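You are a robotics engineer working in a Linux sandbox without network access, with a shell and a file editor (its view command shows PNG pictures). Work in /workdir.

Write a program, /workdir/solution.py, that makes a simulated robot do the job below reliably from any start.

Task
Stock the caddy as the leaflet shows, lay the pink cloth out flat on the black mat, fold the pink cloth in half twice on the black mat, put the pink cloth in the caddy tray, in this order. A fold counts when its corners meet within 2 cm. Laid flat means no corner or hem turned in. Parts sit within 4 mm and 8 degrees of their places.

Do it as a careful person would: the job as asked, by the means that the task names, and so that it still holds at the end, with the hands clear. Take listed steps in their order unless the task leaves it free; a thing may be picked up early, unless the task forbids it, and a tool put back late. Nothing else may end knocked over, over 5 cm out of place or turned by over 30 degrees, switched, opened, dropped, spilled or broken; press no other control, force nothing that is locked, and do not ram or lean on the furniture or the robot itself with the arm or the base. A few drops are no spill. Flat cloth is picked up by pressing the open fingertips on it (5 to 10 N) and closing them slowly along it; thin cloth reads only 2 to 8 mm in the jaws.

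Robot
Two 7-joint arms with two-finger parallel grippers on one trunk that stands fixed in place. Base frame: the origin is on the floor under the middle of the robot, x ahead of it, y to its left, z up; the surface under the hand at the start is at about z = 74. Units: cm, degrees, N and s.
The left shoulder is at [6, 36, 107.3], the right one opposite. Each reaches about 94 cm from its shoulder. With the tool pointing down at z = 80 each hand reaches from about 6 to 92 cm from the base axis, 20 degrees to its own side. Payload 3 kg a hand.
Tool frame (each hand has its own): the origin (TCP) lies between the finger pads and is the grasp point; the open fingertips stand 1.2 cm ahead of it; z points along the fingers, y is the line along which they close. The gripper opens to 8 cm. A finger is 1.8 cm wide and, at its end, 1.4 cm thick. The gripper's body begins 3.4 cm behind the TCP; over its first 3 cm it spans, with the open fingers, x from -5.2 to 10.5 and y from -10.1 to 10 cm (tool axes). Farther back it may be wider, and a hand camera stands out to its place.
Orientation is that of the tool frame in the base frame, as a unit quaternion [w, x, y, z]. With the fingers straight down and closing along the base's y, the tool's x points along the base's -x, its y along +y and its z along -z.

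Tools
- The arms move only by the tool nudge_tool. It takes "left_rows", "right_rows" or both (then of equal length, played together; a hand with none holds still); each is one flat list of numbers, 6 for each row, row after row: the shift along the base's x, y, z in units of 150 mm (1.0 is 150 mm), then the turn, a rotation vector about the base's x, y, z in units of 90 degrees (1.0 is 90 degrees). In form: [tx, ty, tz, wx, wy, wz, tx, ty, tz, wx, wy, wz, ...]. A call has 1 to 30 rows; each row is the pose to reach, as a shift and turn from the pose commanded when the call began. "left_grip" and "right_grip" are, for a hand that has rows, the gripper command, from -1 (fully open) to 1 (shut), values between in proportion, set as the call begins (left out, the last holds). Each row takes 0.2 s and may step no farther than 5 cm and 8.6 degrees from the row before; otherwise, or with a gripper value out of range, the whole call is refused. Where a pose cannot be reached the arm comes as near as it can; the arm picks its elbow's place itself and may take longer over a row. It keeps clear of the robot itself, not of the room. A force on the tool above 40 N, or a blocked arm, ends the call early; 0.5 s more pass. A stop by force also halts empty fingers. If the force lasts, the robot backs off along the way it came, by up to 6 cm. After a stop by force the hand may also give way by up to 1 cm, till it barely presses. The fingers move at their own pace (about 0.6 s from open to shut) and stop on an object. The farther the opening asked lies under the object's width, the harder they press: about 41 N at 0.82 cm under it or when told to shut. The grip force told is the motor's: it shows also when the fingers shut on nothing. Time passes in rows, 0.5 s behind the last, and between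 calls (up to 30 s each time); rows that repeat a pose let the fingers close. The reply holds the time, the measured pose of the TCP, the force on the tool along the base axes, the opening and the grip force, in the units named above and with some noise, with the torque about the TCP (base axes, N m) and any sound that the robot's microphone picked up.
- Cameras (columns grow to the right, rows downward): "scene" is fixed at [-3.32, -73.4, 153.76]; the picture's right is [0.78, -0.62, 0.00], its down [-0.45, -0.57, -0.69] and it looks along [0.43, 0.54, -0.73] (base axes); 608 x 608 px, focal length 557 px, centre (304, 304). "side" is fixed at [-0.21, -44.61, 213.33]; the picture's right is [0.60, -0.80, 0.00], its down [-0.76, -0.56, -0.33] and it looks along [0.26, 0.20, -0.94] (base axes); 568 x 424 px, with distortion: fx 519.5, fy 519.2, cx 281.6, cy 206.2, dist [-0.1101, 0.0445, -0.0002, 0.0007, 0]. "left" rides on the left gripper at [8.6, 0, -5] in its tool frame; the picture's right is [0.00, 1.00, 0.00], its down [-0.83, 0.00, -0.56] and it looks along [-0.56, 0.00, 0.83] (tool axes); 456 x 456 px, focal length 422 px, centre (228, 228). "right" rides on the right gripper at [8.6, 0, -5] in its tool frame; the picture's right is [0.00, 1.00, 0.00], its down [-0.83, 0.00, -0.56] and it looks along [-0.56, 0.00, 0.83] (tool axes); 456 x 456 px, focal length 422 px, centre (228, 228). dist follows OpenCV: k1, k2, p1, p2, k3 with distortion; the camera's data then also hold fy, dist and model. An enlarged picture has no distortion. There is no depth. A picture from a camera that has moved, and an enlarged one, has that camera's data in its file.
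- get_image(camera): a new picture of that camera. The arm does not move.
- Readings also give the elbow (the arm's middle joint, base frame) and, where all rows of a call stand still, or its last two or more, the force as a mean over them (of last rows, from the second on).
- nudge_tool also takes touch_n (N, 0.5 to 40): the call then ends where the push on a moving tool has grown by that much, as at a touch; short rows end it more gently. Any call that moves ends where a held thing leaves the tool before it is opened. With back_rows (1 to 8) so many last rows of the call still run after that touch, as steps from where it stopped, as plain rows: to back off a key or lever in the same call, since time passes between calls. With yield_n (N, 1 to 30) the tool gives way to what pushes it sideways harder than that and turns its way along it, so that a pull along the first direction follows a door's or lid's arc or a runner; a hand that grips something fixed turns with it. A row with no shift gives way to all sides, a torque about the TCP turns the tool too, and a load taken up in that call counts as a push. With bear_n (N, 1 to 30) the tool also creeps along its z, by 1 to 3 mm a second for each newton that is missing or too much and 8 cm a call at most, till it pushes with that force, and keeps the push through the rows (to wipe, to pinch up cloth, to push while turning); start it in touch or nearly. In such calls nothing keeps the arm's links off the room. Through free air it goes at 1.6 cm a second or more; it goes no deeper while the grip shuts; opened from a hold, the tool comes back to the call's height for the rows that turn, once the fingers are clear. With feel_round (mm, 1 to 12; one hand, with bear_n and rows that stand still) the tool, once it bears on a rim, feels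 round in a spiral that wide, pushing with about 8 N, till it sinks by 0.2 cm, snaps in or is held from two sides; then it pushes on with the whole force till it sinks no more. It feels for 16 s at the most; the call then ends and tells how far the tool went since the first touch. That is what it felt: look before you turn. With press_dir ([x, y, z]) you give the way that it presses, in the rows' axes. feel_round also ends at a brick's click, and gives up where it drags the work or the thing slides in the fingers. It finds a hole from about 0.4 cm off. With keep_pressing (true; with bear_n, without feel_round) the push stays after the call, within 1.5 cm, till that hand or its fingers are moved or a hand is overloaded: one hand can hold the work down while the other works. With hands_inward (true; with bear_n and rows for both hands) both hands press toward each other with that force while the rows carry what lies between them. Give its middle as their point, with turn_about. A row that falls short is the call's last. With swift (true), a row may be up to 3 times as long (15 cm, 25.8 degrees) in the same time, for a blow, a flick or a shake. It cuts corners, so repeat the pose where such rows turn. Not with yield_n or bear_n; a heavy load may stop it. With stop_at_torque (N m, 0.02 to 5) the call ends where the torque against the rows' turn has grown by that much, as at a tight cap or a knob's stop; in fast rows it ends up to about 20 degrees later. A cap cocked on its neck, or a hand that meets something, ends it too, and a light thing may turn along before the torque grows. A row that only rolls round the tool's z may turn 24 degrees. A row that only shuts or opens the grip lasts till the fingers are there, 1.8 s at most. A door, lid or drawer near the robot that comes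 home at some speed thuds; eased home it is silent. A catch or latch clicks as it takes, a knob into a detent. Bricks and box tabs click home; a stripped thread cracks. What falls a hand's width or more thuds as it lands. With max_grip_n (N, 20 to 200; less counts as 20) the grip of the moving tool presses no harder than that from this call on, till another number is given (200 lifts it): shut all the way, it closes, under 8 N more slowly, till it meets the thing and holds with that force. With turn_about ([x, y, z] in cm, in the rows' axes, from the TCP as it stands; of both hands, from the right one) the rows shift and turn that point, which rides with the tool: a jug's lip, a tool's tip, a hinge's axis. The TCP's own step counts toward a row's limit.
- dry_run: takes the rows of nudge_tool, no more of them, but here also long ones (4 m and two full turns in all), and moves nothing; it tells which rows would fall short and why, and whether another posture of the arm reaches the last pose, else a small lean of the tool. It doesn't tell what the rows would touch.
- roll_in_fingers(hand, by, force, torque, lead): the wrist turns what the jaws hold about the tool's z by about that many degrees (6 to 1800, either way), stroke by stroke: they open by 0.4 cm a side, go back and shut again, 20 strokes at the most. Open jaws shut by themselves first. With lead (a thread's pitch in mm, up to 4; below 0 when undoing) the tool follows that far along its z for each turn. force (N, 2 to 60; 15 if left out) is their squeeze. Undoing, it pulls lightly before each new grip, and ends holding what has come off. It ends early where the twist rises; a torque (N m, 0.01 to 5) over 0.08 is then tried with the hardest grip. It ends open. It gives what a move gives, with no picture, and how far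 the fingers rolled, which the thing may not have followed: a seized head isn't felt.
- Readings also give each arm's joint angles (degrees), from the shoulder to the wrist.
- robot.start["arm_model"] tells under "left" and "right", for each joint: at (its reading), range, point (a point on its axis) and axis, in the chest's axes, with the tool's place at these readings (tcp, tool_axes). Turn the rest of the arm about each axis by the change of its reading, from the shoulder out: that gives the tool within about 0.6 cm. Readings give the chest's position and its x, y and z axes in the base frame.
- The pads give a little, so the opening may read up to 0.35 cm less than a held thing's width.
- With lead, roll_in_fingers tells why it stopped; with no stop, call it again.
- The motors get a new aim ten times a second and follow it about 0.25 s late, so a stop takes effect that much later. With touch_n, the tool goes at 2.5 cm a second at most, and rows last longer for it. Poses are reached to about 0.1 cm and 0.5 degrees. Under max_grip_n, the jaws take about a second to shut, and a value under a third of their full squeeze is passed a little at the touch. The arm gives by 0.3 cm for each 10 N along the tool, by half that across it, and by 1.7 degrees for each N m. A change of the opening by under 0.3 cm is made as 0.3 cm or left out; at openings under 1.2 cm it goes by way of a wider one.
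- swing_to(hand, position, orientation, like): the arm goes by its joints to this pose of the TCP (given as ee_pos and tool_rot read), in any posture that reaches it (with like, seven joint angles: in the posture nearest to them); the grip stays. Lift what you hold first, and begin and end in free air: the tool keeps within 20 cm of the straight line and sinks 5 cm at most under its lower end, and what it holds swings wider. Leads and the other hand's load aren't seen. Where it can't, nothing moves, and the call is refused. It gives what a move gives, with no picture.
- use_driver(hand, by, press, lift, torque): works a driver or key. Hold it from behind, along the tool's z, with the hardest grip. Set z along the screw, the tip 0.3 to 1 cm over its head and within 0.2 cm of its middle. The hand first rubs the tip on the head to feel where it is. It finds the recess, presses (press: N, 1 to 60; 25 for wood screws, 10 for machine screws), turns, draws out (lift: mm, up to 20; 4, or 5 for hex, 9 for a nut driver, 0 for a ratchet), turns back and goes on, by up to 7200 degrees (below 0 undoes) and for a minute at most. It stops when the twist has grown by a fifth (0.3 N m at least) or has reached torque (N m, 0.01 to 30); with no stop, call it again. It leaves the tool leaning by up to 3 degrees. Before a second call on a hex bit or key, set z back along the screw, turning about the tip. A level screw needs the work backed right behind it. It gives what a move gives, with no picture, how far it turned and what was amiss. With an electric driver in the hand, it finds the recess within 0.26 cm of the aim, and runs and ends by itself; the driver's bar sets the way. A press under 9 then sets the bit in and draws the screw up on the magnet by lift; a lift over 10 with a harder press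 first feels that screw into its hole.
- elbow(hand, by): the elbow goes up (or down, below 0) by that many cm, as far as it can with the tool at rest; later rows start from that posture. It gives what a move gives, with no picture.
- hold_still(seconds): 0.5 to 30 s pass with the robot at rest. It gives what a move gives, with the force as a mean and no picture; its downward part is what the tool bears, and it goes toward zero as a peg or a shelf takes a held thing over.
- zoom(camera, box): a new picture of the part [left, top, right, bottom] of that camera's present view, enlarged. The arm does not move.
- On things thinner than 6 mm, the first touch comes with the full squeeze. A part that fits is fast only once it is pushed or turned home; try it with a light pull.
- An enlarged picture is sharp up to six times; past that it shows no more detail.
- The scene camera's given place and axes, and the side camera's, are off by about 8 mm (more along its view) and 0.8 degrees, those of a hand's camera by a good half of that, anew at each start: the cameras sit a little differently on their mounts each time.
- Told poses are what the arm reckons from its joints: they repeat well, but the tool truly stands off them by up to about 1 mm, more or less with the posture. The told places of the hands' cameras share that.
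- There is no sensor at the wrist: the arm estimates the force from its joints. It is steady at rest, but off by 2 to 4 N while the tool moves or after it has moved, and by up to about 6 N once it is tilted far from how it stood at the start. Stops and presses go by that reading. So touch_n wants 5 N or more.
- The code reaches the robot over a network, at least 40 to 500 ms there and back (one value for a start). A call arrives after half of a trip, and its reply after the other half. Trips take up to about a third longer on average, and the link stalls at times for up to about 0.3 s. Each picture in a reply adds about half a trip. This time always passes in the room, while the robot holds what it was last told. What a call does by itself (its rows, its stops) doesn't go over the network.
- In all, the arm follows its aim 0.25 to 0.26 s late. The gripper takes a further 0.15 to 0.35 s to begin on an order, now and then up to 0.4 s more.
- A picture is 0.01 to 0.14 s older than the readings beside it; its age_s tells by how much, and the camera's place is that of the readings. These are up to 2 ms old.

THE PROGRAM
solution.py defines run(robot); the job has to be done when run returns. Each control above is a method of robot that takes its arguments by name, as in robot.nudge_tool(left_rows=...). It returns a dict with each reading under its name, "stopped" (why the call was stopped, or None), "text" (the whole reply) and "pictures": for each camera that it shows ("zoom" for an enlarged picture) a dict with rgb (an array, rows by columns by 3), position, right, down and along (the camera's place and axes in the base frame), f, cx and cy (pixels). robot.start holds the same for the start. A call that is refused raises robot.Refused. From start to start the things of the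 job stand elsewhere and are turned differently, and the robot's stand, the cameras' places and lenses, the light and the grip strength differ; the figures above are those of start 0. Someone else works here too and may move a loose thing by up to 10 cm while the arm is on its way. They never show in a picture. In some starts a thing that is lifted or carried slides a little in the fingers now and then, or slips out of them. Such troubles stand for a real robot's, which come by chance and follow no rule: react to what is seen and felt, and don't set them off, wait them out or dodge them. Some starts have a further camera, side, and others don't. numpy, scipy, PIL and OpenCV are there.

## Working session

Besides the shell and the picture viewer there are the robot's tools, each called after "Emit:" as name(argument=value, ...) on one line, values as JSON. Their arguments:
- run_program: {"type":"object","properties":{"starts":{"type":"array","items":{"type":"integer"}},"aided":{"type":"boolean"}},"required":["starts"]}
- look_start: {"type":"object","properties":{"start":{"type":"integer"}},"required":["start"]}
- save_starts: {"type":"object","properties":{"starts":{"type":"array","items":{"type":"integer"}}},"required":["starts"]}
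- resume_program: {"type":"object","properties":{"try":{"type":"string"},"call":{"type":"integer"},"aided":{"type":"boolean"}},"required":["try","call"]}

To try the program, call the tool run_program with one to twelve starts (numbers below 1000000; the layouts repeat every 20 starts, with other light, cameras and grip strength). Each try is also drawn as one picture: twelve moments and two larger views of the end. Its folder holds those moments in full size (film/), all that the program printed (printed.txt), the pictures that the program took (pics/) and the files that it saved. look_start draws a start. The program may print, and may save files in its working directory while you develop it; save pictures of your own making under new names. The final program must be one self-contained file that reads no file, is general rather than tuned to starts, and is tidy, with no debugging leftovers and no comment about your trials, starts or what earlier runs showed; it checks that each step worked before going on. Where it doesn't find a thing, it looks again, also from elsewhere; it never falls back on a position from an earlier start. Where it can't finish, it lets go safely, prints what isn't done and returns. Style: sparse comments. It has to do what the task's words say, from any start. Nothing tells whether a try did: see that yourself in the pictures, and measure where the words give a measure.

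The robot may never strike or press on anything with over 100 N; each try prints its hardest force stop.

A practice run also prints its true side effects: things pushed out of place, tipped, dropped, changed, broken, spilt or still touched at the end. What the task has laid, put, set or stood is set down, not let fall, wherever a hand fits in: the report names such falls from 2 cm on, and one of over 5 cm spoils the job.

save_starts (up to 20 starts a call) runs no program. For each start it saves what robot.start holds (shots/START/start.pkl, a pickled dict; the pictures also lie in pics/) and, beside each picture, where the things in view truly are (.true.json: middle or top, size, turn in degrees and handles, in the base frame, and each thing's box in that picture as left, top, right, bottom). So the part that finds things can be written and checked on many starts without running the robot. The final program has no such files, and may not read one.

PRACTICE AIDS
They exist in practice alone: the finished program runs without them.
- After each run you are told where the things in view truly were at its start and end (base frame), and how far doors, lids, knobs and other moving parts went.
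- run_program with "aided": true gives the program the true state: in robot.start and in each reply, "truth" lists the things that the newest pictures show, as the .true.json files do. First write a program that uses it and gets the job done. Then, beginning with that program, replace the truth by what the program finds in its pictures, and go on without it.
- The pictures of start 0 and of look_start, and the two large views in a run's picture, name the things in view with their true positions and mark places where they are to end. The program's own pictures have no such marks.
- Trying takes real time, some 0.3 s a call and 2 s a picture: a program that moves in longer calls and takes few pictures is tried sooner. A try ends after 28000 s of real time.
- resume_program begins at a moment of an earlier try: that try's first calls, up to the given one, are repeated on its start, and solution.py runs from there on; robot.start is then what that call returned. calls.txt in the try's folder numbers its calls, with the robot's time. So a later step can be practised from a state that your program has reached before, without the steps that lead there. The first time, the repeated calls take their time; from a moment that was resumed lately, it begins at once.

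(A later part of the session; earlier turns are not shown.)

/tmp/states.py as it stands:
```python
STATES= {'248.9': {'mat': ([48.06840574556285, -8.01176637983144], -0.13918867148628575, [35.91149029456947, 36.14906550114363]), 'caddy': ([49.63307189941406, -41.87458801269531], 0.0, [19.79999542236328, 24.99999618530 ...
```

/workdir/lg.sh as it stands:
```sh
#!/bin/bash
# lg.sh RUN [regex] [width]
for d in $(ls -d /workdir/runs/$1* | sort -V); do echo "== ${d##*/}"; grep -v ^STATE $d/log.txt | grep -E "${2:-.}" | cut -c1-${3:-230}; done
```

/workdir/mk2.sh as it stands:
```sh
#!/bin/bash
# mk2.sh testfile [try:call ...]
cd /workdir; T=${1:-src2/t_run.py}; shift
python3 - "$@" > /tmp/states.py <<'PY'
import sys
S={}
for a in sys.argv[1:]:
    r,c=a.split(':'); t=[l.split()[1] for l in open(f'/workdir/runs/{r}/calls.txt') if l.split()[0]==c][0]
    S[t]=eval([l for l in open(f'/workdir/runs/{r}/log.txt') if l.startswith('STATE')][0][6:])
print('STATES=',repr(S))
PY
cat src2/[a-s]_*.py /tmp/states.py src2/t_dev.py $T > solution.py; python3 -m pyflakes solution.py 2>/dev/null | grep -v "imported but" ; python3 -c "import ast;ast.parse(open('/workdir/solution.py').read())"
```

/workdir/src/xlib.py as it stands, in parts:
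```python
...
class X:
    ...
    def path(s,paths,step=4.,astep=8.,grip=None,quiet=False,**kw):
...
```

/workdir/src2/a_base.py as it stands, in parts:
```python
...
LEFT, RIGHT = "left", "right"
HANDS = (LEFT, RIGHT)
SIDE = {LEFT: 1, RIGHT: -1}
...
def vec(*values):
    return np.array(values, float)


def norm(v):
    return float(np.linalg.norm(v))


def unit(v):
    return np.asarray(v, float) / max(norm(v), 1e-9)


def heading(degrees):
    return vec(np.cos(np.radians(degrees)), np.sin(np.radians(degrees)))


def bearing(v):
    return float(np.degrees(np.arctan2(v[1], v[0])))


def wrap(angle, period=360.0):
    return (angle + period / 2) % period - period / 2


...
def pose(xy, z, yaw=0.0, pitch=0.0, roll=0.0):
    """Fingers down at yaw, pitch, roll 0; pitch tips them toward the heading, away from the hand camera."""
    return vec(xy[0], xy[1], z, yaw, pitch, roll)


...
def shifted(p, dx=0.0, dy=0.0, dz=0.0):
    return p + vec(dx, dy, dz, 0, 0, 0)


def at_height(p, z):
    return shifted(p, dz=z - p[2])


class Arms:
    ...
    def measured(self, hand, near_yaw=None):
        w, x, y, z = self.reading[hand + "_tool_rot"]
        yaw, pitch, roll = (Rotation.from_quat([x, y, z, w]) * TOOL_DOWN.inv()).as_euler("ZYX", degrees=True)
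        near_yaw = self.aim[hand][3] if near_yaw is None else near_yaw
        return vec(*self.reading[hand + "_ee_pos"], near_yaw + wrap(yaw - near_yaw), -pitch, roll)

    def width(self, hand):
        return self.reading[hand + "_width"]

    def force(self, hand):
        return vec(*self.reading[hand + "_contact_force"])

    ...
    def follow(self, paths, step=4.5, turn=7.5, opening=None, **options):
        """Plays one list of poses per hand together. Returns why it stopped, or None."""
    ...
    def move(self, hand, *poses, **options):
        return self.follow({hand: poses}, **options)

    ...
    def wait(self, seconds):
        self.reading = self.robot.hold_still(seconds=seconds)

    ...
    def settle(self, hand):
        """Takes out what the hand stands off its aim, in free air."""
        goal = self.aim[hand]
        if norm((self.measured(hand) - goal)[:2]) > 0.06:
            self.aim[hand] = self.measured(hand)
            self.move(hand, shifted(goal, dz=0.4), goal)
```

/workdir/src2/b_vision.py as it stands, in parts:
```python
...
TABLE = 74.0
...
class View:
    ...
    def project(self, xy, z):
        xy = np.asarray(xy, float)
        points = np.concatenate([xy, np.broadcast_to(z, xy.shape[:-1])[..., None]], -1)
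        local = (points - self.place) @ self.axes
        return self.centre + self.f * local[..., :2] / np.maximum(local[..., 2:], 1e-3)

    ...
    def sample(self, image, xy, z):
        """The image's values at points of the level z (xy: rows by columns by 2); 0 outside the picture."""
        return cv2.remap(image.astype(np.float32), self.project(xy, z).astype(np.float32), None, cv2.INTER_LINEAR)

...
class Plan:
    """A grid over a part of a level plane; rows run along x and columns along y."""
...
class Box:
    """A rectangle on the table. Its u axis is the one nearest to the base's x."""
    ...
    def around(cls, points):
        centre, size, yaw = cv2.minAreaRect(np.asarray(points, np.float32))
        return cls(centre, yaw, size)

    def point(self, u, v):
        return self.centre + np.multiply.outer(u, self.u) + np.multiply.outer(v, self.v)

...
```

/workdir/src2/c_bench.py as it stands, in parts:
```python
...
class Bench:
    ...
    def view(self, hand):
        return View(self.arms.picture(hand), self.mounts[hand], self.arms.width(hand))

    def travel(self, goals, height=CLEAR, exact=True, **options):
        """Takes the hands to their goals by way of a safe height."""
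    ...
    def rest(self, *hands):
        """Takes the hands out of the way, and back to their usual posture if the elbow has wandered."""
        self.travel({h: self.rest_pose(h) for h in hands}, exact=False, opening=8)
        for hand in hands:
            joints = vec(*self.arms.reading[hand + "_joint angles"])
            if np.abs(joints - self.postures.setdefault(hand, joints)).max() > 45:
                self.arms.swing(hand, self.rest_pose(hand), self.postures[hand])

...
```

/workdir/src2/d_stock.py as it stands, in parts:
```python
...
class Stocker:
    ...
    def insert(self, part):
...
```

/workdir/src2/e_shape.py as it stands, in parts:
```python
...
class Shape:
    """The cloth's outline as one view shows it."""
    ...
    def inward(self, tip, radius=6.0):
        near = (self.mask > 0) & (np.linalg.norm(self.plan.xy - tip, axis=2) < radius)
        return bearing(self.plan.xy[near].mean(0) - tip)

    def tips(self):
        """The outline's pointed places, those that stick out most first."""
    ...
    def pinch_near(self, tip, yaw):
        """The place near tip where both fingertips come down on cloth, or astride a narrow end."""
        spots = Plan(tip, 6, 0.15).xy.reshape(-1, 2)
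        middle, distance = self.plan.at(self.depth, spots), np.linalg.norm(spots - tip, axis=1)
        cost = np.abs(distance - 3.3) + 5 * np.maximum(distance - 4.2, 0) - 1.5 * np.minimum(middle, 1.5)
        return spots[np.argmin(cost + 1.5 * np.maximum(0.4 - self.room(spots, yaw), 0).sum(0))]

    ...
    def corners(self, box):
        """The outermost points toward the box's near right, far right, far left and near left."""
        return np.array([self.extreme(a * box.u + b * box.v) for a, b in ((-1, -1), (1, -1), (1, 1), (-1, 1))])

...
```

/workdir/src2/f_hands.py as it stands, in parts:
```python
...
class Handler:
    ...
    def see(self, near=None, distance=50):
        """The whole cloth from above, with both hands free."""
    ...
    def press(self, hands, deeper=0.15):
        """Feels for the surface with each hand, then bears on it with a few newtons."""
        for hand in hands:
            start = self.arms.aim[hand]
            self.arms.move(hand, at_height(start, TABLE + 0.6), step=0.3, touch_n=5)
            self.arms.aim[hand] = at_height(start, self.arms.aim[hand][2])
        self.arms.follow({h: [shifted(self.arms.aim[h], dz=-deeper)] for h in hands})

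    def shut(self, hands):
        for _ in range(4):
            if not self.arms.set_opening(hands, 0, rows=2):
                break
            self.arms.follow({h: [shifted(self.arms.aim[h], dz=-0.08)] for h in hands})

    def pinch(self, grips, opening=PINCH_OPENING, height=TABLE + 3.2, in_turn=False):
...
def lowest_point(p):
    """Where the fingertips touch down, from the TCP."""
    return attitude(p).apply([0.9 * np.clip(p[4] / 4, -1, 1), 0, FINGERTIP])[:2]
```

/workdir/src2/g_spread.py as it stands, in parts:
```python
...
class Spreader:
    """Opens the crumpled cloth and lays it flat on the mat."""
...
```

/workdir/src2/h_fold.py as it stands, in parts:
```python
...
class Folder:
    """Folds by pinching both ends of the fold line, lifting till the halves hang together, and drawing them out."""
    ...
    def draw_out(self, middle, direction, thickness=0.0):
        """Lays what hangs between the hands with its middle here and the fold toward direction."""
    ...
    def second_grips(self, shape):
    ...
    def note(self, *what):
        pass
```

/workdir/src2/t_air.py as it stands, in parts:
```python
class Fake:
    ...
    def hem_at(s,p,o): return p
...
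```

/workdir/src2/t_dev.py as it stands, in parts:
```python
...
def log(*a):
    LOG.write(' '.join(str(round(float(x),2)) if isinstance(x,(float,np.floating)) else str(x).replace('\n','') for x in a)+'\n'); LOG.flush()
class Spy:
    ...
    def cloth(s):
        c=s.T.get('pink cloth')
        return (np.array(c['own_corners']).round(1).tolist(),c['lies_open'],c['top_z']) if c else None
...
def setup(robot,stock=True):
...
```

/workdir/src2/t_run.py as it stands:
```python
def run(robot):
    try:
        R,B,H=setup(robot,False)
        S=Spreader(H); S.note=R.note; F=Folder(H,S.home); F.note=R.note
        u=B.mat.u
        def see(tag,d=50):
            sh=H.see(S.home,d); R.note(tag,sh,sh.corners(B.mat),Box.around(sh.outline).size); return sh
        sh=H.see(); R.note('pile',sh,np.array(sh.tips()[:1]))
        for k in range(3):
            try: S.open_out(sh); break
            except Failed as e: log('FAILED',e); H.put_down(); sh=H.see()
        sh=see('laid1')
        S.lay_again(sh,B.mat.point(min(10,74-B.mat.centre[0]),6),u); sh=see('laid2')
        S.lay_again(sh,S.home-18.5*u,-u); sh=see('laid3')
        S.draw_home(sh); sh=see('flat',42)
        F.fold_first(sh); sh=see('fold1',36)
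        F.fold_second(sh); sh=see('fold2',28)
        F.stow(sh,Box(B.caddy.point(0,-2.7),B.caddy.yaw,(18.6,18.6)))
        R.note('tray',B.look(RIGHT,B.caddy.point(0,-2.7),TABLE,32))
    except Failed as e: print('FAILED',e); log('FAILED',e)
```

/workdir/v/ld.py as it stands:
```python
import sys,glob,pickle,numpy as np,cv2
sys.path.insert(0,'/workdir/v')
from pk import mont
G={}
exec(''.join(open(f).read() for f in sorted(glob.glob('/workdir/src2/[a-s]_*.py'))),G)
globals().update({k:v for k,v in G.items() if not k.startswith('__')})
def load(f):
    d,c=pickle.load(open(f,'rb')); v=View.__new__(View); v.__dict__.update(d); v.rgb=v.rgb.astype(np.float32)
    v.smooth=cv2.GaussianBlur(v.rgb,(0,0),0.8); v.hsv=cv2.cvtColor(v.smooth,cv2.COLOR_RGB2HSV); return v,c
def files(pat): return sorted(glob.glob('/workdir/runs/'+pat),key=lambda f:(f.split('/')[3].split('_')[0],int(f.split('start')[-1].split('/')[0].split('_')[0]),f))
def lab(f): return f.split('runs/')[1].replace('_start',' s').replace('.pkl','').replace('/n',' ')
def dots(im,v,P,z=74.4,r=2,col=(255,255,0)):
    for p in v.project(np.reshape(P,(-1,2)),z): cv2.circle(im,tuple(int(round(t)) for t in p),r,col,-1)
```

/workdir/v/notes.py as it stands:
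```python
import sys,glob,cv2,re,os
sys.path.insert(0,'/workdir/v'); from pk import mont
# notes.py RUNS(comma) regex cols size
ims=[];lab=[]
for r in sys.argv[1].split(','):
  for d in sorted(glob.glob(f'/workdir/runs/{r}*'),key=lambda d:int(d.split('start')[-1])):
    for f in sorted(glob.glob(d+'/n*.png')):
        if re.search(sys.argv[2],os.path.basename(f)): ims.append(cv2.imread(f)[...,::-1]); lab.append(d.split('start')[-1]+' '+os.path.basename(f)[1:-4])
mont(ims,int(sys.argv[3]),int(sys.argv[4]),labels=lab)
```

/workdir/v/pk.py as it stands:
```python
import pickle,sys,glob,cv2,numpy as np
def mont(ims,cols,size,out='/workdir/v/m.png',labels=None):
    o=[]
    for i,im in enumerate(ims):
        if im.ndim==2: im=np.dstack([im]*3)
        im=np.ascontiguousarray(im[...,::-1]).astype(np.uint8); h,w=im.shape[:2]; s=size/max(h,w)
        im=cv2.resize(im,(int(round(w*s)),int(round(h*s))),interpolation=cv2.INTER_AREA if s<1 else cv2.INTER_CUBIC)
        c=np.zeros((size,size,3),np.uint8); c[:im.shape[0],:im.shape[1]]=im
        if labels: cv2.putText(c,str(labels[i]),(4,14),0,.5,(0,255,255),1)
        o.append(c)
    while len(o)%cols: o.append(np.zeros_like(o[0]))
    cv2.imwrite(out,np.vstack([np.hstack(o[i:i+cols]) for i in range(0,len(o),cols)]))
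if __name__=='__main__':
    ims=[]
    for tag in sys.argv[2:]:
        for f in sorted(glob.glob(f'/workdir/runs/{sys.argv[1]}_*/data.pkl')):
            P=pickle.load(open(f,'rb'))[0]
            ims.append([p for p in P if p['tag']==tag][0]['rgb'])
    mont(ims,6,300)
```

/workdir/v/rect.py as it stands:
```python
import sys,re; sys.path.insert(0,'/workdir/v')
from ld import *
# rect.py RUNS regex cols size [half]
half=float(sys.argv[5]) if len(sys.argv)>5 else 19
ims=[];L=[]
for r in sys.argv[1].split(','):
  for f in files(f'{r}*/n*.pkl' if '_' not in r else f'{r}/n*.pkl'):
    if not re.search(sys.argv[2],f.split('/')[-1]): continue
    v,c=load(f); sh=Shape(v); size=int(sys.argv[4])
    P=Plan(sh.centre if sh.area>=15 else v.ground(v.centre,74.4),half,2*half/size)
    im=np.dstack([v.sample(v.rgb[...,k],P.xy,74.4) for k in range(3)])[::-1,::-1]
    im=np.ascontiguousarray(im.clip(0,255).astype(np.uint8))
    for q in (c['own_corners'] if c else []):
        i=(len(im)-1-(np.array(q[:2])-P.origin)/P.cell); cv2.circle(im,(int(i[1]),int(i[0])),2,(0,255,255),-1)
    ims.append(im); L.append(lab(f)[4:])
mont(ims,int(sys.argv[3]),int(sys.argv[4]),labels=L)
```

```bash
cd /workdir; ./lg.sh 052 . 220; python3 v/rect.py 052 . 5 260
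```

```text
== 052_start0
[6] 257 start area 0.910 [27.8 30.6] | ([[29.9, -21.1, 74.1], [29.9, 8.4, 74.1], [55.7, 8.2, 74.6], [55.4, -20.9, 76.0]], 0.93, 76.0)
   pinch {'left': ([52.3, 7.2, 76.4, -90.3, 0.0, 0.0], 0.22), 'right': ([52.4, -20.2, 76.5, 89.7, 0.0, 0.0], 0.22)}
  down [np.float64(76.33999999999999), np.float64(76.39)] [array([ 0.6, -0.6, -0.1]), array([-0.5, -0.5, -1.6])]
  end [np.float64(76.36), np.float64(76.41)] [array([ 0.6, -1.9, -2.3]), array([ 0.8, -0.3, -0.5])]
[28] 303 b1.5m0 area 0.904 [27.7 30.4] | ([[34.4, -21.3, 74.4], [34.2, 8.5, 74.4], [58.9, 8.1, 74.4], [59.7, -20.1, 74.4]], 0.91, 76.6)
   ! 315.2 stopped in row 1 (right hand): the force on the tool passed its limit at 40
   pinch {'left': ([37.8, 7.1, 76.6, -90.0, 0.4, 0.2], 0.22), 'right': ([37.7, -20.0, 76.5, 90.1, -0.1, 0.1], 0.18)}
  down [np.float64(75.75999999999999), np.float64(75.71)] [array([ 0.7, -2.4,  1.8]), array([2.2, 1.5, 4.2])]
  end [np.float64(75.72), np.float64(75.68)] [array([ 1.3,  0. , -0.4]), array([1.4, 1.4, 1.1])]
[55] 353 b1.5m1 area 0.874 [28.  30.5] | ([[31.8, -20.0, 74.4], [35.5, 8.5, 74.4], [59.5, 8.5, 74.4], [57.9, -20.1, 75.8]], 0.88, 77.1)
   pinch {'left': ([56.2, 7.4, 76.4, -92.7, 0.0, 0.0], 0.22), 'right': ([55.6, -19.1, 76.4, 87.3, 0.0, 0.0], 0.22)}
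  down [np.float64(75.72999999999999), np.float64(75.75999999999999)] [array([ 0.6, -4.4,  4.1]), array([-1.9,  0.6,  5.4])]
  end [np.float64(75.7), np.float64(75.63)] [array([-1.5, -0.3, -0.4]), array([-0.1, -1.3,  0.8])]
[82] 406 b2.5m2 area 0.826 [26.  30.9] | ([[37.8, -22.1, 74.4], [37.6, 7.8, 74.4], [62.8, 7.3, 74.4], [62.3, -19.5, 76.2]], 0.82, 77.1)
   pinch {'left': ([41.1, 6.7, 76.4, -89.6, 0.0, 0.0], 0.22), 'right': ([41.2, -20.7, 76.4, 90.4, 0.0, 0.0], 0.22)}
  down [np.float64(75.75), np.float64(75.74)] [array([ 0.5, -1. ,  4.5]), array([ 0.4, -1.6,  5.9])]
  end [np.float64(75.74), np.float64(75.75)] [array([ 0.1, -2.2, -2.1]), array([ 0.2, -0.6,  1.9])]
[107] 455 b2.5m1 area 0.890 [27.5 30.4] | ([[36.0, -21.0, 74.4], [35.8, 8.2, 74.4], [59.9, 9.2, 74.6], [58.8, -19.2, 75.1]], 0.89, 75.7)Traceback (most recent call last):
  File "/workdir/v/rect.py", line 7, in <module>
    for f in files(f'{r}*/n*.pkl' if '_' not in r else f'{r}/n*.pkl'):
             ~~~~~^^^^^^^^^^^^^^^^^^^^^^^^^^^^^^^^^^^^^^^^^^^^^^^^^^^
  File "/workdir/v/ld.py", line 10, in files
    def files(pat): return sorted(glob.glob('/workdir/runs/'+pat),key=lambda f:(f.split('/')[3].split('_')[0],int(f.split('start')[-1].split('/')[0].split('_')[0]),f))
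                           ~~~~~~^^^^^^^^^^^^^^^^^^^^^^^^^^^^^^^^^^^^^^^^^^^^^^^^^^^^^^^^^^^^^^^^^^^^^^^^^^^^^^^^^^^^^^^^^^^^^^^^^^^^^^^^^^^^^^^^^^^^^^^^^^^^^^^^^^^^^^
  File "/workdir/v/ld.py", line 10, in <lambda>
    def files(pat): return sorted(glob.glob('/workdir/runs/'+pat),key=lambda f:(f.split('/')[3].split('_')[0],int(f.split('start')[-1].split('/')[0].split('_')[0]),f))
                                                                                                              ~~~^^^^^^^^^^^^^^^^^^^^^^^^^^^^^^^^^^^^^^^^^^^^^^^^^^
ValueError: invalid literal for int() with base 10: '.pkl'
```

View /workdir/v/m.png

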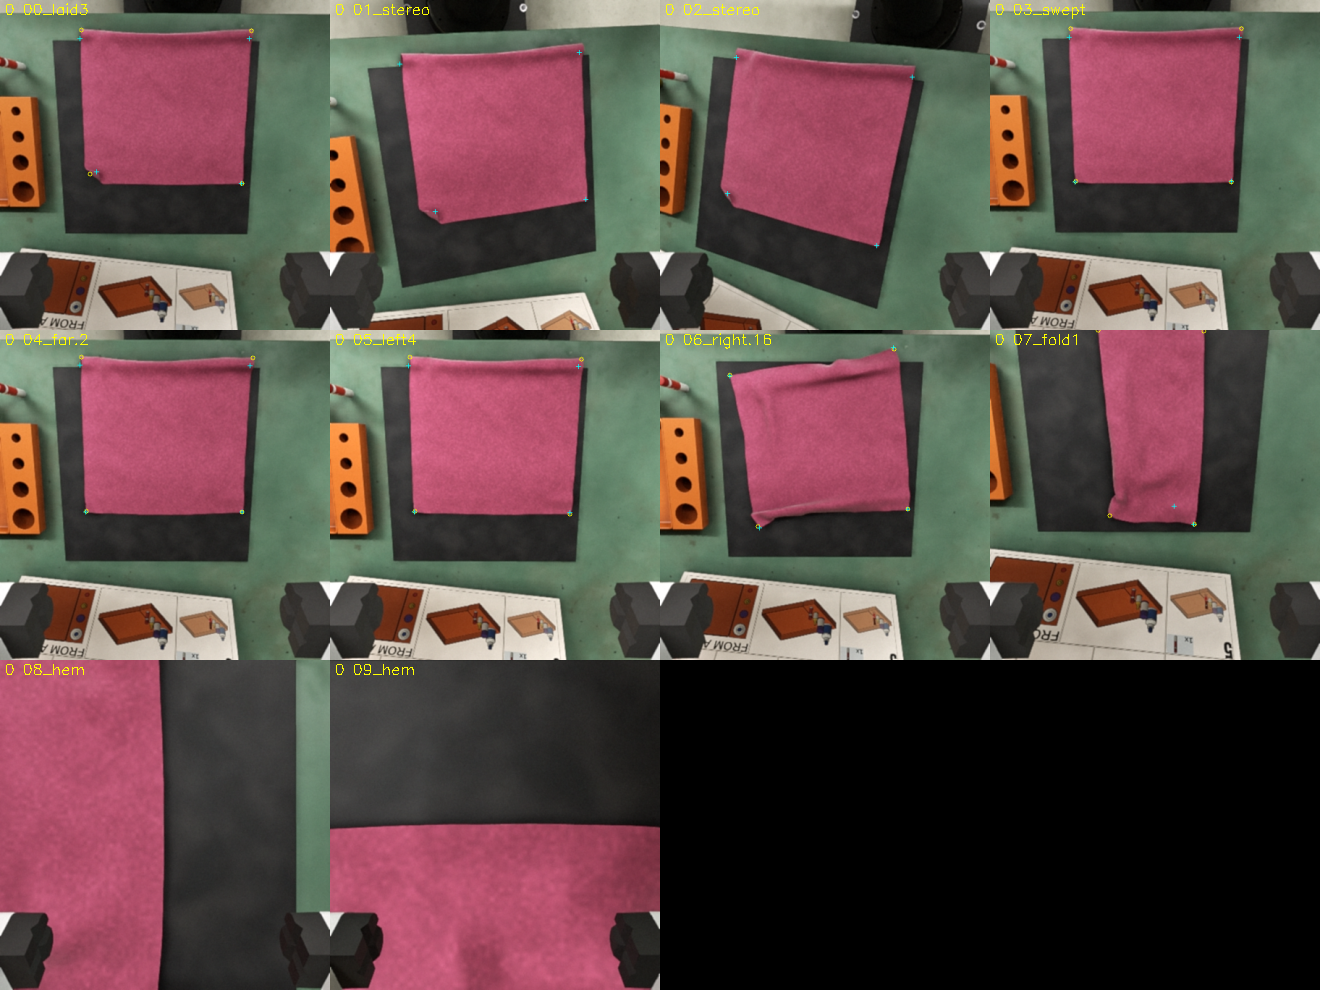

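```bash
cd /workdir && sed -i "s|int(f.split('start')\[-1\].split('/')\[0\].split('_')\[0\])|int(f.split('/')[3].split('start')[-1].split('_')[0])|" v/ld.py && rm v/m.png && python3 v/rect.py 052 'b[12]' 4 300
```

```text
(no output)
```

View /workdir/v/m.png

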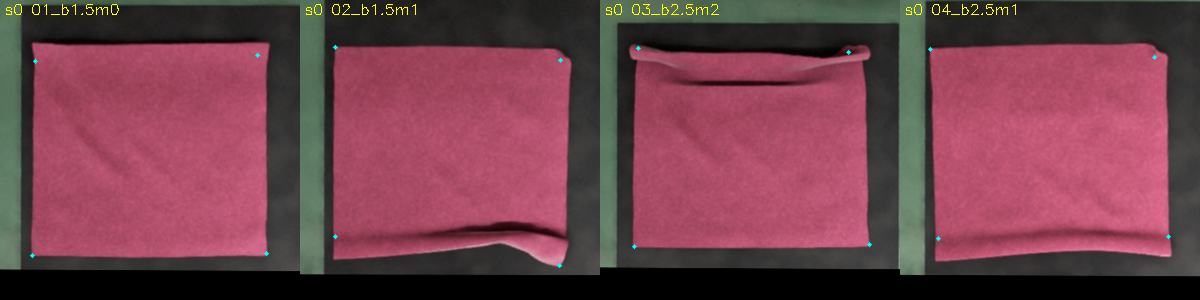

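```bash
cd /workdir
cat > src2/t_x.py <<'E'
def drag(R,B,H,sh,d,target,mode,step,inside):
    A=B.arms; mat=B.mat
    c=sh.corners(mat); right,left=c[[1,2] if d@mat.u>0 else [0,3]]
    along=unit(left-right); out=vec(along[1],-along[0])*np.sign(d@mat.u)
    starts={h:sh.hem_at((left+right)/2+SIDE[h]*11.5*along,out)-inside*out for h in HANDS}
    ends={h:target+(15-inside)*d+SIDE[h]*11.5*mat.v for h in HANDS}
    B.travel({h:pose(starts[h],TABLE+2.8,mat.yaw) for h in HANDS},opening=0)
    H.press(HANDS,mode if mode<1 else 0.1)
    lv={h:A.aim[h][2] for h in HANDS}; f0=[A.force(h)[2] for h in HANDS]; n=0
    for k in range(8):
        if mode<1: st=A.follow({h:[pose(ends[h],lv[h]+0.02*k,mat.yaw)] for h in HANDS},step=step)
        else: st=A.follow({h:[pose(ends[h],A.aim[h][2],mat.yaw)] for h in HANDS},step=step,bear_n=mode)
        if not st: break
        n+=1
    f1=[A.force(h)[2] for h in HANDS]
    A.follow({h:[shifted(A.aim[h],dz=4)] for h in HANDS})
    sh2=H.see(target,44); c2=sh2.corners(mat)[[2,1] if d@mat.u>0 else [3,0]]
    R.note(f'm{mode}s{step}i{inside}',sh2,'stops',n,'F',np.array(f0),np.array(f1),'asked',np.array([(ends[h]-starts[h])@d for h in HANDS]),'got',(c2-[left,right])@d)
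    return sh2
def run(robot):
    try:
        R,B,H=setup(robot,False)
        u,v=B.mat.u,B.mat.v; A=B.arms
        sh=H.see(B.mat.centre,44); d=u
        for mode,step,inside in ((5,.3,2.2),(.25,.3,2.2),(.2,.6,2.2),(5,.6,1.2),(.3,.6,2.2),(7,.3,2.2),(.2,.2,2.2),(4,.6,2.2),(.25,1.2,2.2),(3,.6,2.2)):
            sh=drag(R,B,H,sh,d,B.mat.point(0,1.8)+2.7*d,mode,step,inside); d=-d
    except Failed as e: print('FAILED',e); log('FAILED',e)
E
tail -1 runs/052_start0/calls.txt; ./mk2.sh src2/t_x.py 052_start0:$(tail -1 runs/052_start0/calls.txt | cut -d' ' -f1)
```

```text
234 455.1 s get_image
```

Emit:
resume_program(try="052_start0", call=234, aided=true)

```text
start 0: the program ran to its end; ended at 680 s after 125 calls; force stops 16, the hardest at 40 N; side effects: none; picture: runs/053_start0/film.png
truly, at the start (base frame, cm): spray bottle middle [41.8, -59.6, 79.7], turned 163.0 degrees; glue stick middle [34.1, -53.5, 78.6], turned 84.0 degrees; oil dropper middle [36.2, -37.7, 78.4], turned -85.0 degrees; tube of nozzle needles middle [34.7, -31.7, 78.3], turned -90.0 degrees; pink cloth middle [56.8, 28.4, 76.0], its own corners [[45.3, 24.0, 74.1], [56.9, 26.7, 74.1], [64.9, 39.3, 74.1], [56.2, 21.8, 74.1]], 25% lying open; black mat top [48.2, -8.0, 74.3], turned -90.0 degrees; caddy tray top [49.7, -44.5, 74.7], turned -90.0 degrees; leaflet middle [81.2, -15.0, 87.3], turned -97.0 degrees; cleaning caddy middle [49.7, -41.8, 75.6], turned -90.0 degrees
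truly, at the end (base frame, cm): spray bottle middle [41.8, -59.6, 79.7], turned 163.0 degrees; glue stick middle [34.1, -53.5, 78.6], turned 84.0 degrees; oil dropper middle [36.2, -37.7, 78.4], turned -85.0 degrees; tube of nozzle needles middle [34.7, -31.7, 78.3], turned -90.0 degrees; pink cloth middle [46.2, -6.2, 74.4], its own corners [[31.8, -21.3, 74.4], [31.0, 8.2, 74.4], [60.6, 9.0, 74.5], [59.8, -19.3, 75.2]], 100% lying open; black mat top [48.2, -8.0, 74.3], turned -90.0 degrees; caddy tray top [49.7, -44.5, 74.7], turned -90.0 degrees; cleaning caddy middle [49.7, -41.8, 75.6], turned -90.0 degrees
```

```bash
cd /workdir; ./lg.sh 053 '^\[|FAIL' 250; rm -f v/m.png; python3 v/rect.py 053 . 5 230
```

```text
== 053_start0
[20] 488 m5s0.3i2.2 area 0.890 stops 4 F [1.1 2.3] [3.7 7.2] asked [5.5 4.9] got [0.8 0.5] | ([[36.0, -21.1, 74.4], [35.8, 8.2, 74.4], [60.6, 9.0, 74.6], [59.5, -19.2, 75.2]], 0.89, 75.9)
[28] 505 m0.25s0.3i2.2 area 0.862 stops 0 F [3.2 4.2] [2.2 3.8] asked [3.3 4. ] got [1.4 3.8] | ([[33.2, -21.0, 74.4], [35.4, 8.2, 74.4], [58.7, 7.8, 74.6], [55.5, -20.3, 75.2]], 0.87, 76.0)
[42] 530 m0.2s0.6i2.2 area 0.876 stops 2 F [3. 4.] [-2.4 -1.3] asked [7.  8.3] got [1.6 0.9] | ([[33.2, -20.9, 74.4], [35.4, 8.2, 74.4], [60.4, 7.6, 74.4], [56.7, -20.2, 75.2]], 0.88, 76.7)
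[52] 547 m5s0.6i1.2 area 0.884 stops 0 F [2. 6.] [-1.5  0. ] asked [3.  1.5] got [0.7 0.8] | ([[33.2, -21.1, 74.4], [35.5, 8.2, 74.4], [59.8, 7.6, 74.4], [56.2, -20.4, 75.2]], 0.89, 75.9)
[66] 570 m0.3s0.6i2.2 area 0.910 stops 4 F [3.7 7.1] [0.8 0.6] asked [5.9 7.4] got [2.6 2. ] | ([[33.8, -21.0, 74.7], [35.6, 8.3, 74.4], [62.3, 7.6, 74.5], [58.8, -20.2, 75.2]], 0.92, 76.9)
[76] 590 m7s0.3i2.2 area 0.927 stops 0 F [1.3 0.2] [ 8. 10.] asked [3.4 3.1] got [2.9 3.6] | ([[30.5, -20.7, 74.4], [32.8, 8.4, 74.4], [59.4, 8.2, 74.5], [56.7, -20.1, 75.2]], 0.94, 75.9)
[91] 620 m0.2s0.2i2.2 area 0.935 stops 3 F [4.2 2.7] [-1.  -1.5] asked [6.2 6.9] got [2.1 1.4] | ([[30.6, -20.3, 74.4], [33.7, 8.6, 74.4], [61.5, 8.0, 74.5], [58.1, -20.0, 75.2]], 0.94, 76.3)
[101] 639 m4s0.6i2.2 area 0.960 stops 0 F [0.9 1.3] [4.  2.9] asked [2.7 0.5] got [2.9 0.3] | ([[30.2, -20.6, 74.4], [30.4, 8.1, 74.4], [60.2, 8.5, 74.5], [58.2, -19.9, 75.2]], 0.98, 76.0)
[115] 661 m0.25s1.2i2.2 area 0.999 stops 2 F [3.4 5.4] [7.9 3.5] asked [5.4 5.6] got [2.6 4.3] | ([[34.6, -22.2, 74.4], [33.1, 7.3, 74.4], [62.7, 8.5, 74.5], [62.3, -19.6, 75.2]], 1.0, 75.2)
[125] 680 m3s0.6i2.2 area 0.998 stops 0 F [2.7 5.3] [1.8 0.5] asked [2.5 3.6] got [2.1 2.8] | ([[31.8, -21.3, 74.4], [31.0, 8.2, 74.4], [60.6, 9.0, 74.5], [59.8, -19.3, 75.2]], 1.0, 75.3)
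```

View /workdir/v/m.png

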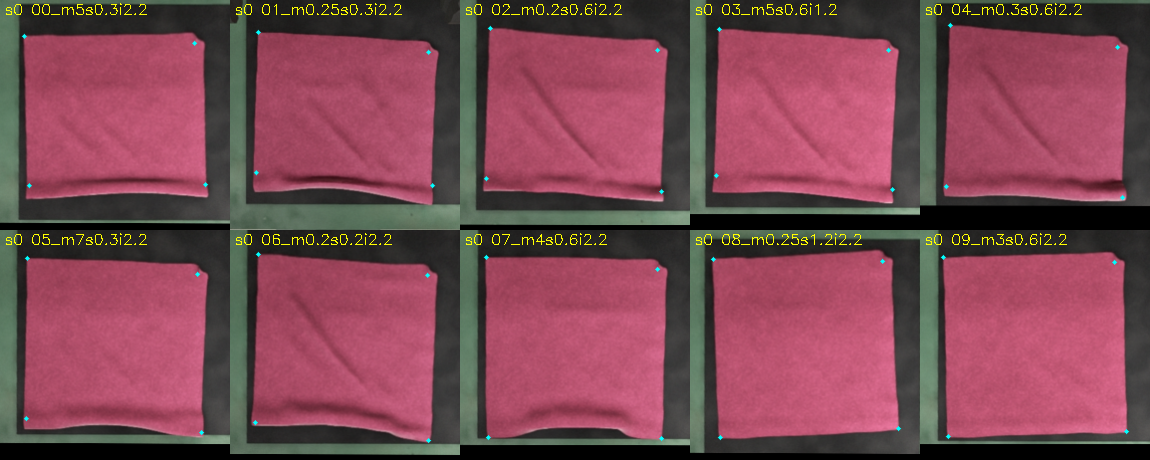

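```bash
cd /workdir
python3 - <<'E'
import json,glob
for s in range(20):
    T={}
    for f in glob.glob(f'/workdir/shots/{s}/pics/*.true.json'):
        d=json.load(open(f)); d=d['things'] if isinstance(d,dict) and 'things' in d else d
        for t in d: T[t['name']]=t
    if 'leaflet' in T and 'black mat' in T:
        l=T['leaflet']; m=T['black mat']; mc=m.get('top') or m.get('middle')
        print(s,[round(a-b,1) for a,b in zip(l['middle'],mc)],{k:v for k,v in l.items() if k not in('name','middle','box')})
E
cat > src2/t_x.py <<'E'
def run(robot):
    try:
        R,B,H=setup(robot,False)
        u,v=B.mat.u,B.mat.v; A=B.arms
        c=vec(60.5,-20)
        B.rest(LEFT)
        def looks(tag,all=True):
            for yaw,pitch in ((0,0),(90,10),(-60,10))[:3 if all else 2]:
                p=pose(c-5*heading(yaw),TABLE+7,yaw,pitch); B.travel({RIGHT:p},opening=8,height=TABLE+10,exact=False)
                vw=B.view(RIGHT); q=vw.project(c,74.8); q=np.clip(q,80,376)
                z=R.zoom(camera=RIGHT,box=[int(q[0]-80),int(q[1]-80),int(q[0]+80),int(q[1]+80)])['pictures']['zoom']['rgb']
                cv2.imwrite(f'n{R.k:02d}_{tag}.png',np.asarray(z)[...,::-1]); R.k+=1
            log(tag,R.cloth())
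        looks('before')
        out=unit(u-v); k=vec(61.2,-20.6)
        B.travel({RIGHT:pose(k-7*out,TABLE+3,45)},opening=0)
        A.move(RIGHT,at_height(A.aim[RIGHT],TABLE+0.6),step=0.3,touch_n=5); z=A.aim[RIGHT][2]
        A.move(RIGHT,pose(k-7*out,z+0.5,45),pose(k-6*out,z+0.08,45),pose(k-1.0*out,z+0.08,45),step=0.6)
        A.move(RIGHT,pose(k-0.8*out,z-0.12,45)); log(A.force(RIGHT),A.measured(RIGHT),z); A.wait(8)
        A.move(RIGHT,shifted(A.aim[RIGHT],dz=4))
        looks('pressed',False); A.wait(20); looks('later',False)
    except Failed as e: print('FAILED',e); log('FAILED',e)
E
tail -1 runs/053_start0/calls.txt; ./mk2.sh src2/t_x.py 053_start0:$(tail -1 runs/053_start0/calls.txt | cut -d' ' -f1)
```

```text
359 679.8 s get_imageTraceback (most recent call last):
  File "<stdin>", line 9, in <module>
KeyError: 'middle'
```

Emit:
resume_program(try="053_start0", call=359, aided=true)

```text
start 0: the program ran to its end; ended at 756 s after 29 calls; force stops 15, the hardest at 40 N; side effects: none; picture: runs/054_start0/film.png
truly, at the start (base frame, cm): spray bottle middle [41.8, -59.6, 79.7], turned 163.0 degrees; glue stick middle [34.1, -53.5, 78.6], turned 84.0 degrees; oil dropper middle [36.2, -37.7, 78.4], turned -85.0 degrees; tube of nozzle needles middle [34.7, -31.7, 78.3], turned -90.0 degrees; pink cloth middle [56.8, 28.4, 76.0], its own corners [[45.3, 24.0, 74.1], [56.9, 26.7, 74.1], [64.9, 39.3, 74.1], [56.2, 21.8, 74.1]], 25% lying open; black mat top [48.2, -8.0, 74.3], turned -90.0 degrees; caddy tray top [49.7, -44.5, 74.7], turned -90.0 degrees; leaflet middle [81.2, -15.0, 87.3], turned -97.0 degrees; cleaning caddy middle [49.7, -41.8, 75.6], turned -90.0 degrees
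truly, at the end (base frame, cm): spray bottle middle [41.8, -59.6, 79.7], turned 163.0 degrees; glue stick middle [34.1, -53.5, 78.6], turned 84.0 degrees; oil dropper middle [36.2, -37.7, 78.4], turned -85.0 degrees; tube of nozzle needles middle [34.7, -31.7, 78.3], turned -90.0 degrees; pink cloth middle [46.2, -6.2, 74.4], its own corners [[31.9, -21.4, 74.4], [31.0, 8.2, 74.4], [60.6, 9.0, 74.5], [60.4, -20.0, 76.0]], 100% lying open; black mat top [48.2, -8.0, 74.3], turned -90.0 degrees; caddy tray top [49.7, -44.5, 74.7], turned -90.0 degrees; cleaning caddy middle [49.7, -41.8, 75.6], turned -90.0 degrees; leaflet middle [81.2, -15.0, 87.3], turned -97.0 degrees; test cube middle [87.1, -56.7, 75.5], turned -81.0 degrees
```

```bash
cd /workdir; ./lg.sh 054 . 250; rm -f v/m.png; python3 v/notes.py 054 . 4 280; python3 - <<'E'
import json,glob
for s in range(20):
    T={}
    for f in glob.glob(f'/workdir/shots/{s}/pics/*.true.json'):
        d=json.load(open(f)); d=d['things'] if isinstance(d,dict) and 'things' in d else d
        for t in d:
            if 'middle' in t or 'top' in t: T[t['name']]=t
    if 'leaflet' in T and 'black mat' in T:
        l=T['leaflet']; m=T['black mat']; mc=m.get('top') or m.get('middle')
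        print(s,[round(a-b,1) for a,b in zip(l.get('middle',l.get('top')),mc)],[v for k,v in l.items() if k not in('name','middle','box')])
E
```

```text
== 054_start0
before ([[31.8, -21.3, 74.4], [31.0, 8.2, 74.4], [60.6, 9.0, 74.5], [59.8, -19.3, 75.2]], 1.0, 75.3)
[-1.5 -1.5  3.1] [ 60.6 -19.9  75.6  45.2  -0.1   0. ] 75.64
pressed ([[31.9, -21.4, 74.4], [31.0, 8.2, 74.4], [60.6, 9.0, 74.5], [60.4, -20.0, 76.0]], 1.0, 76.0)
later ([[31.9, -21.4, 74.4], [31.0, 8.2, 74.4], [60.6, 9.0, 74.5], [60.4, -20.0, 76.0]], 1.0, 76.0)
```

View /workdir/v/m.png

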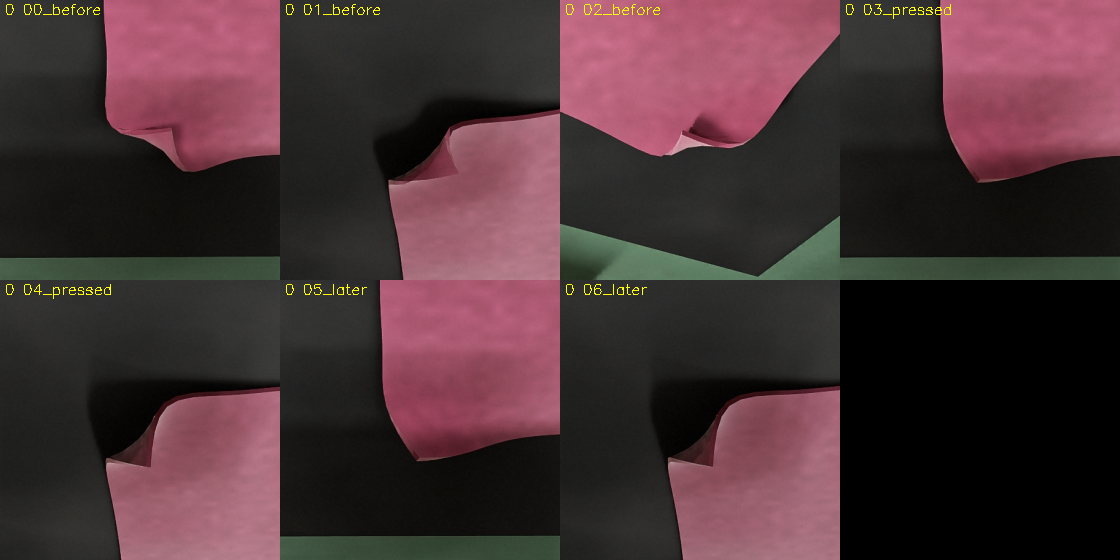

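```bash
cd /workdir && rm -f v/m.png; python3 - <<'E'
import sys; sys.path.insert(0,'v')
from ld import *
ims=[];L=[]
for s in (0,9,12,14,1,6):
  fs=files(f'050_start{s}/n*.pkl')
  v,c=load(fs[0]); sh=Shape(v); tip=sh.tips()[0]; yaw=wrap(sh.inward(tip)+35,180)-35; p=sh.pinch_near(tip,yaw)
  P=Plan(tip+3*heading(sh.inward(tip)),8,16/210)
  im=np.dstack([v.sample(v.rgb[...,k],P.xy,74.4) for k in range(3)])[::-1,::-1]
  im=np.ascontiguousarray(im.clip(0,255).astype(np.uint8))
  def dot(q,col):
      i=(len(im)-1-(np.array(q[:2])-P.origin)/P.cell); cv2.circle(im,(int(i[1]),int(i[0])),2,col,-1)
  for q in c['own_corners']: dot(q,(0,255,255))
  for k in (-1,1): dot(p+k*2.75*heading(yaw+90),(255,255,0))
  ims.append(im); L.append(f's{s} '+str([ (i,q[2]) for i,q in enumerate(c['own_corners']) if norm(np.array(q[:2])-tip)<4]))
for s in (0,9,12,14,1,6):
  f=files(f'050_start{s}/n*triangle.pkl')[-1]; v,c=load(f)
  ims.append(v.rgb.astype(np.uint8)); L.append(f's{s}')
  print(s,c['own_corners'])
mont(ims,6,210,labels=L)
E
f=$(ls shots/0/pics/*scene.true.json); python3 -c "
import json;d=json.load(open('$f'));d=d['things'] if isinstance(d,dict) and 'things' in d else d;print([t for t in d if 'leaf' in t['name']])"
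```

```text
0 [[59.7, -18.4, 75.9], [42.7, 4.2, 74.4], [64.0, 23.5, 74.3], [47.1, 3.3, 74.4]]
9 [[61.1, -4.4, 77.4], [44.5, 16.3, 74.6], [65.7, 35.6, 74.3], [45.5, 16.8, 74.4]]
12 [[60.8, -20.0, 77.3], [43.4, 1.9, 74.1], [64.3, 21.2, 75.6], [59.0, -6.4, 76.0]]
14 [[67.9, -19.1, 75.9], [51.0, 3.5, 75.4], [72.0, 22.9, 74.7], [53.5, 4.6, 75.0]]
1 [[62.5, -19.0, 77.1], [46.3, 3.0, 74.4], [64.9, 22.6, 76.3], [53.8, -0.9, 74.4]]
6 [[61.8, -17.7, 76.2], [45.3, 4.1, 74.4], [66.0, 22.9, 74.4], [55.0, 6.4, 74.4]]
[{'name': 'leaflet', 'centre': [81.2, -15.0, 87.3], 'size': [42.0, 19.3, 26.5], 'yaw': -97.0, 'tilt': 0, 'foot_top_z': [74.0, 100.5], 'box': [355, 117, 583, 297]}]
```

View /workdir/v/m.png

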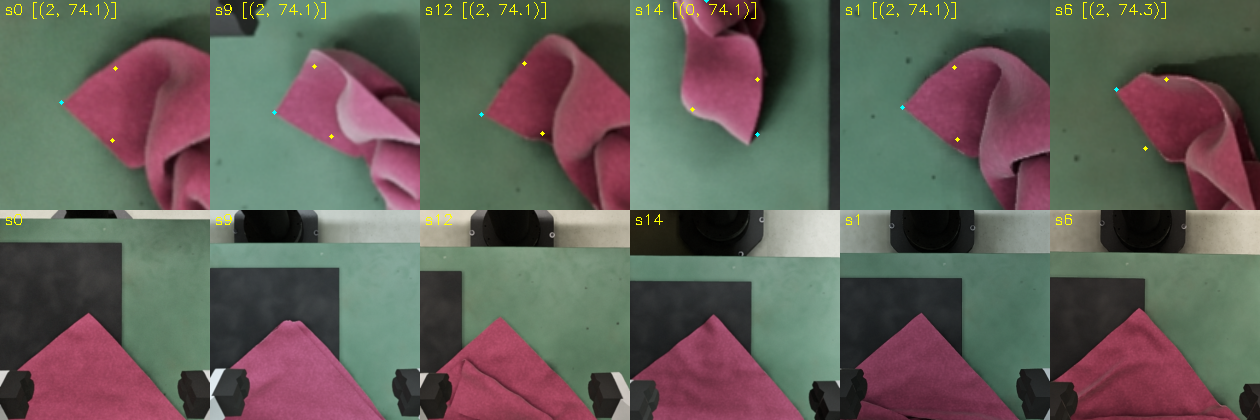

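```bash
cd /workdir
cat > src2/t_x.py <<'E'
def run(robot):
    try:
        R,B,H=setup(robot,False)
        S=Spreader(H); F=Folder(H,S.home)
        u,v=B.mat.u,B.mat.v; A=B.arms
        def see(tag,d=36):
            sh=H.see(S.home,d); R.note(tag,sh,Box.around(sh.outline).size); return sh
        sh=see('fold1'); box=Box.around(sh.outline); out=box.v; hem=sh.hem_at(box.centre+7.5*out,out)
        def close(tag):
            B.travel({LEFT:pose(hem+5*out,TABLE+6,bearing(-out),15)},opening=5,height=TABLE+6); R.note(tag,B.view(LEFT),hem)
        def grip(inside,z,pitch=15):
            g=pose(hem-inside*out,z,bearing(-out),pitch); return shifted(g,*-lowest_point(g))
        close('hem0')
        B.travel({LEFT:grip(0.9,TABLE+3)},height=TABLE+3); A.settle(LEFT)
        H.press([LEFT],0.12); log('z',A.aim[LEFT],A.force(LEFT))
        log(A.move(LEFT,shifted(A.aim[LEFT],*-1.0*out),step=0.3),A.force(LEFT)); A.move(LEFT,shifted(A.aim[LEFT],dz=1.5))
        close('hem1')
        B.travel({LEFT:grip(0.35,TABLE+3)},height=TABLE+3); A.settle(LEFT)
        H.press([LEFT],0.15); log('z',A.aim[LEFT],A.force(LEFT)); H.shut([LEFT]); H.holding.add(LEFT); log('w',A.width(LEFT))
        A.move(LEFT,shifted(A.aim[LEFT],dz=0.12)); R.note('pinched',B.view(LEFT))
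        H.pinch({RIGHT:F.second_grips(sh)[RIGHT]},opening=5,in_turn=True); R.note('pinchedR',B.view(RIGHT))
        F.draw_out(S.home-3.5*u,-u,0.2); sh=see('fold2',28)
    except Failed as e: print('FAILED',e); log('FAILED',e)
E
./mk2.sh src2/t_x.py 050_start9:121
```

```text
(no output)
```

Emit:
resume_program(try="050_start9", call=121, aided=true)

```text
start 9: the program ran to its end; ended at 370 s after 32 calls; force stops 0; side effects: none; picture: runs/055_start9/film.png
truly, at the start (base frame, cm): spray bottle middle [45.2, -51.1, 79.7], turned 44.0 degrees; glue stick middle [40.4, -20.5, 78.6], turned -13.0 degrees; oil dropper middle [38.7, -30.4, 78.4], turned -101.0 degrees; tube of nozzle needles middle [36.0, -20.5, 78.3], turned -120.0 degrees; pink cloth middle [58.5, 40.2, 76.4], its own corners [[49.0, 34.3, 74.1], [60.3, 38.2, 74.1], [64.1, 51.3, 74.1], [58.3, 34.5, 74.8]], 19% lying open; black mat top [53.2, 7.0, 74.3], turned -90.0 degrees; caddy tray top [54.7, -29.5, 74.7], turned -90.0 degrees; cleaning caddy middle [54.7, -26.8, 75.6], turned -90.0 degrees
truly, at the end (base frame, cm): spray bottle middle [45.2, -51.1, 79.7], turned 44.0 degrees; glue stick middle [40.4, -20.5, 78.6], turned -13.0 degrees; oil dropper middle [38.7, -30.4, 78.4], turned -101.0 degrees; tube of nozzle needles middle [36.0, -20.5, 78.3], turned -120.0 degrees; pink cloth middle [51.9, 5.2, 75.3], its own corners [[55.7, 3.7, 74.4], [57.2, 14.7, 74.7], [57.3, 14.9, 74.9], [62.2, 3.1, 75.5]], 33% lying open; black mat top [53.2, 7.0, 74.3], turned -90.0 degrees; caddy tray top [54.7, -29.5, 74.7], turned -90.0 degrees; leaflet middle [87.5, 6.8, 87.3], turned -101.0 degrees; cleaning caddy middle [54.7, -26.8, 75.6], turned -90.0 degrees
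```

```bash
cd /workdir; ./lg.sh 055 . 220; rm -f v/m.png; python3 v/notes.py 055 'hem|pinch|fold2' 5 270
```

```text
== 055_start9
[2] 305 fold1 area 0.509 [30.9 15.6] | ([[38.9, 15.2, 74.4], [39.0, 15.5, 74.5], [68.3, 15.5, 75.4], [67.7, 15.3, 74.4]], 0.52, 75.5)
[4] 311 hem0 [53.6 16.2] | ([[38.9, 15.2, 74.4], [39.0, 15.5, 74.5], [68.3, 15.5, 75.4], [67.7, 15.3, 74.4]], 0.52, 75.5)
z [ 53.6  14.7  75.9 -90.2  15.    0. ] [-0.7  1.3  5.3]
None [-2.8  3.4  2.9]
[11] 321 hem1 [53.6 16.2] | ([[38.9, 15.2, 74.4], [39.0, 15.4, 74.5], [68.1, 15.4, 75.5], [67.8, 15.3, 74.4]], 0.51, 75.5)
z [ 53.6  15.3  75.8 -90.2  15.    0. ] [-2.5  1.5  4.2]
w 0.27
[18] 336 pinched | ([[38.9, 15.2, 74.4], [40.9, 16.6, 74.4], [66.4, 16.4, 75.4], [67.8, 15.3, 74.4]], 0.51, 76.0)
   pinch {'right': ([53.6, 2.5, 75.8, 89.8, 8.0, 0.0], 0.3)}
[24] 350 pinchedR | ([[38.9, 14.8, 74.4], [40.9, 15.5, 74.6], [66.5, 15.9, 75.0], [68.2, 14.8, 74.4]], 0.47, 77.1)
[32] 369 fold2 area 0.328 [20.8 20.3] | ([[55.7, 3.7, 74.4], [57.2, 14.7, 74.7], [57.3, 14.9, 74.9], [62.2, 3.1, 75.5]], 0.33, 78.7)
```

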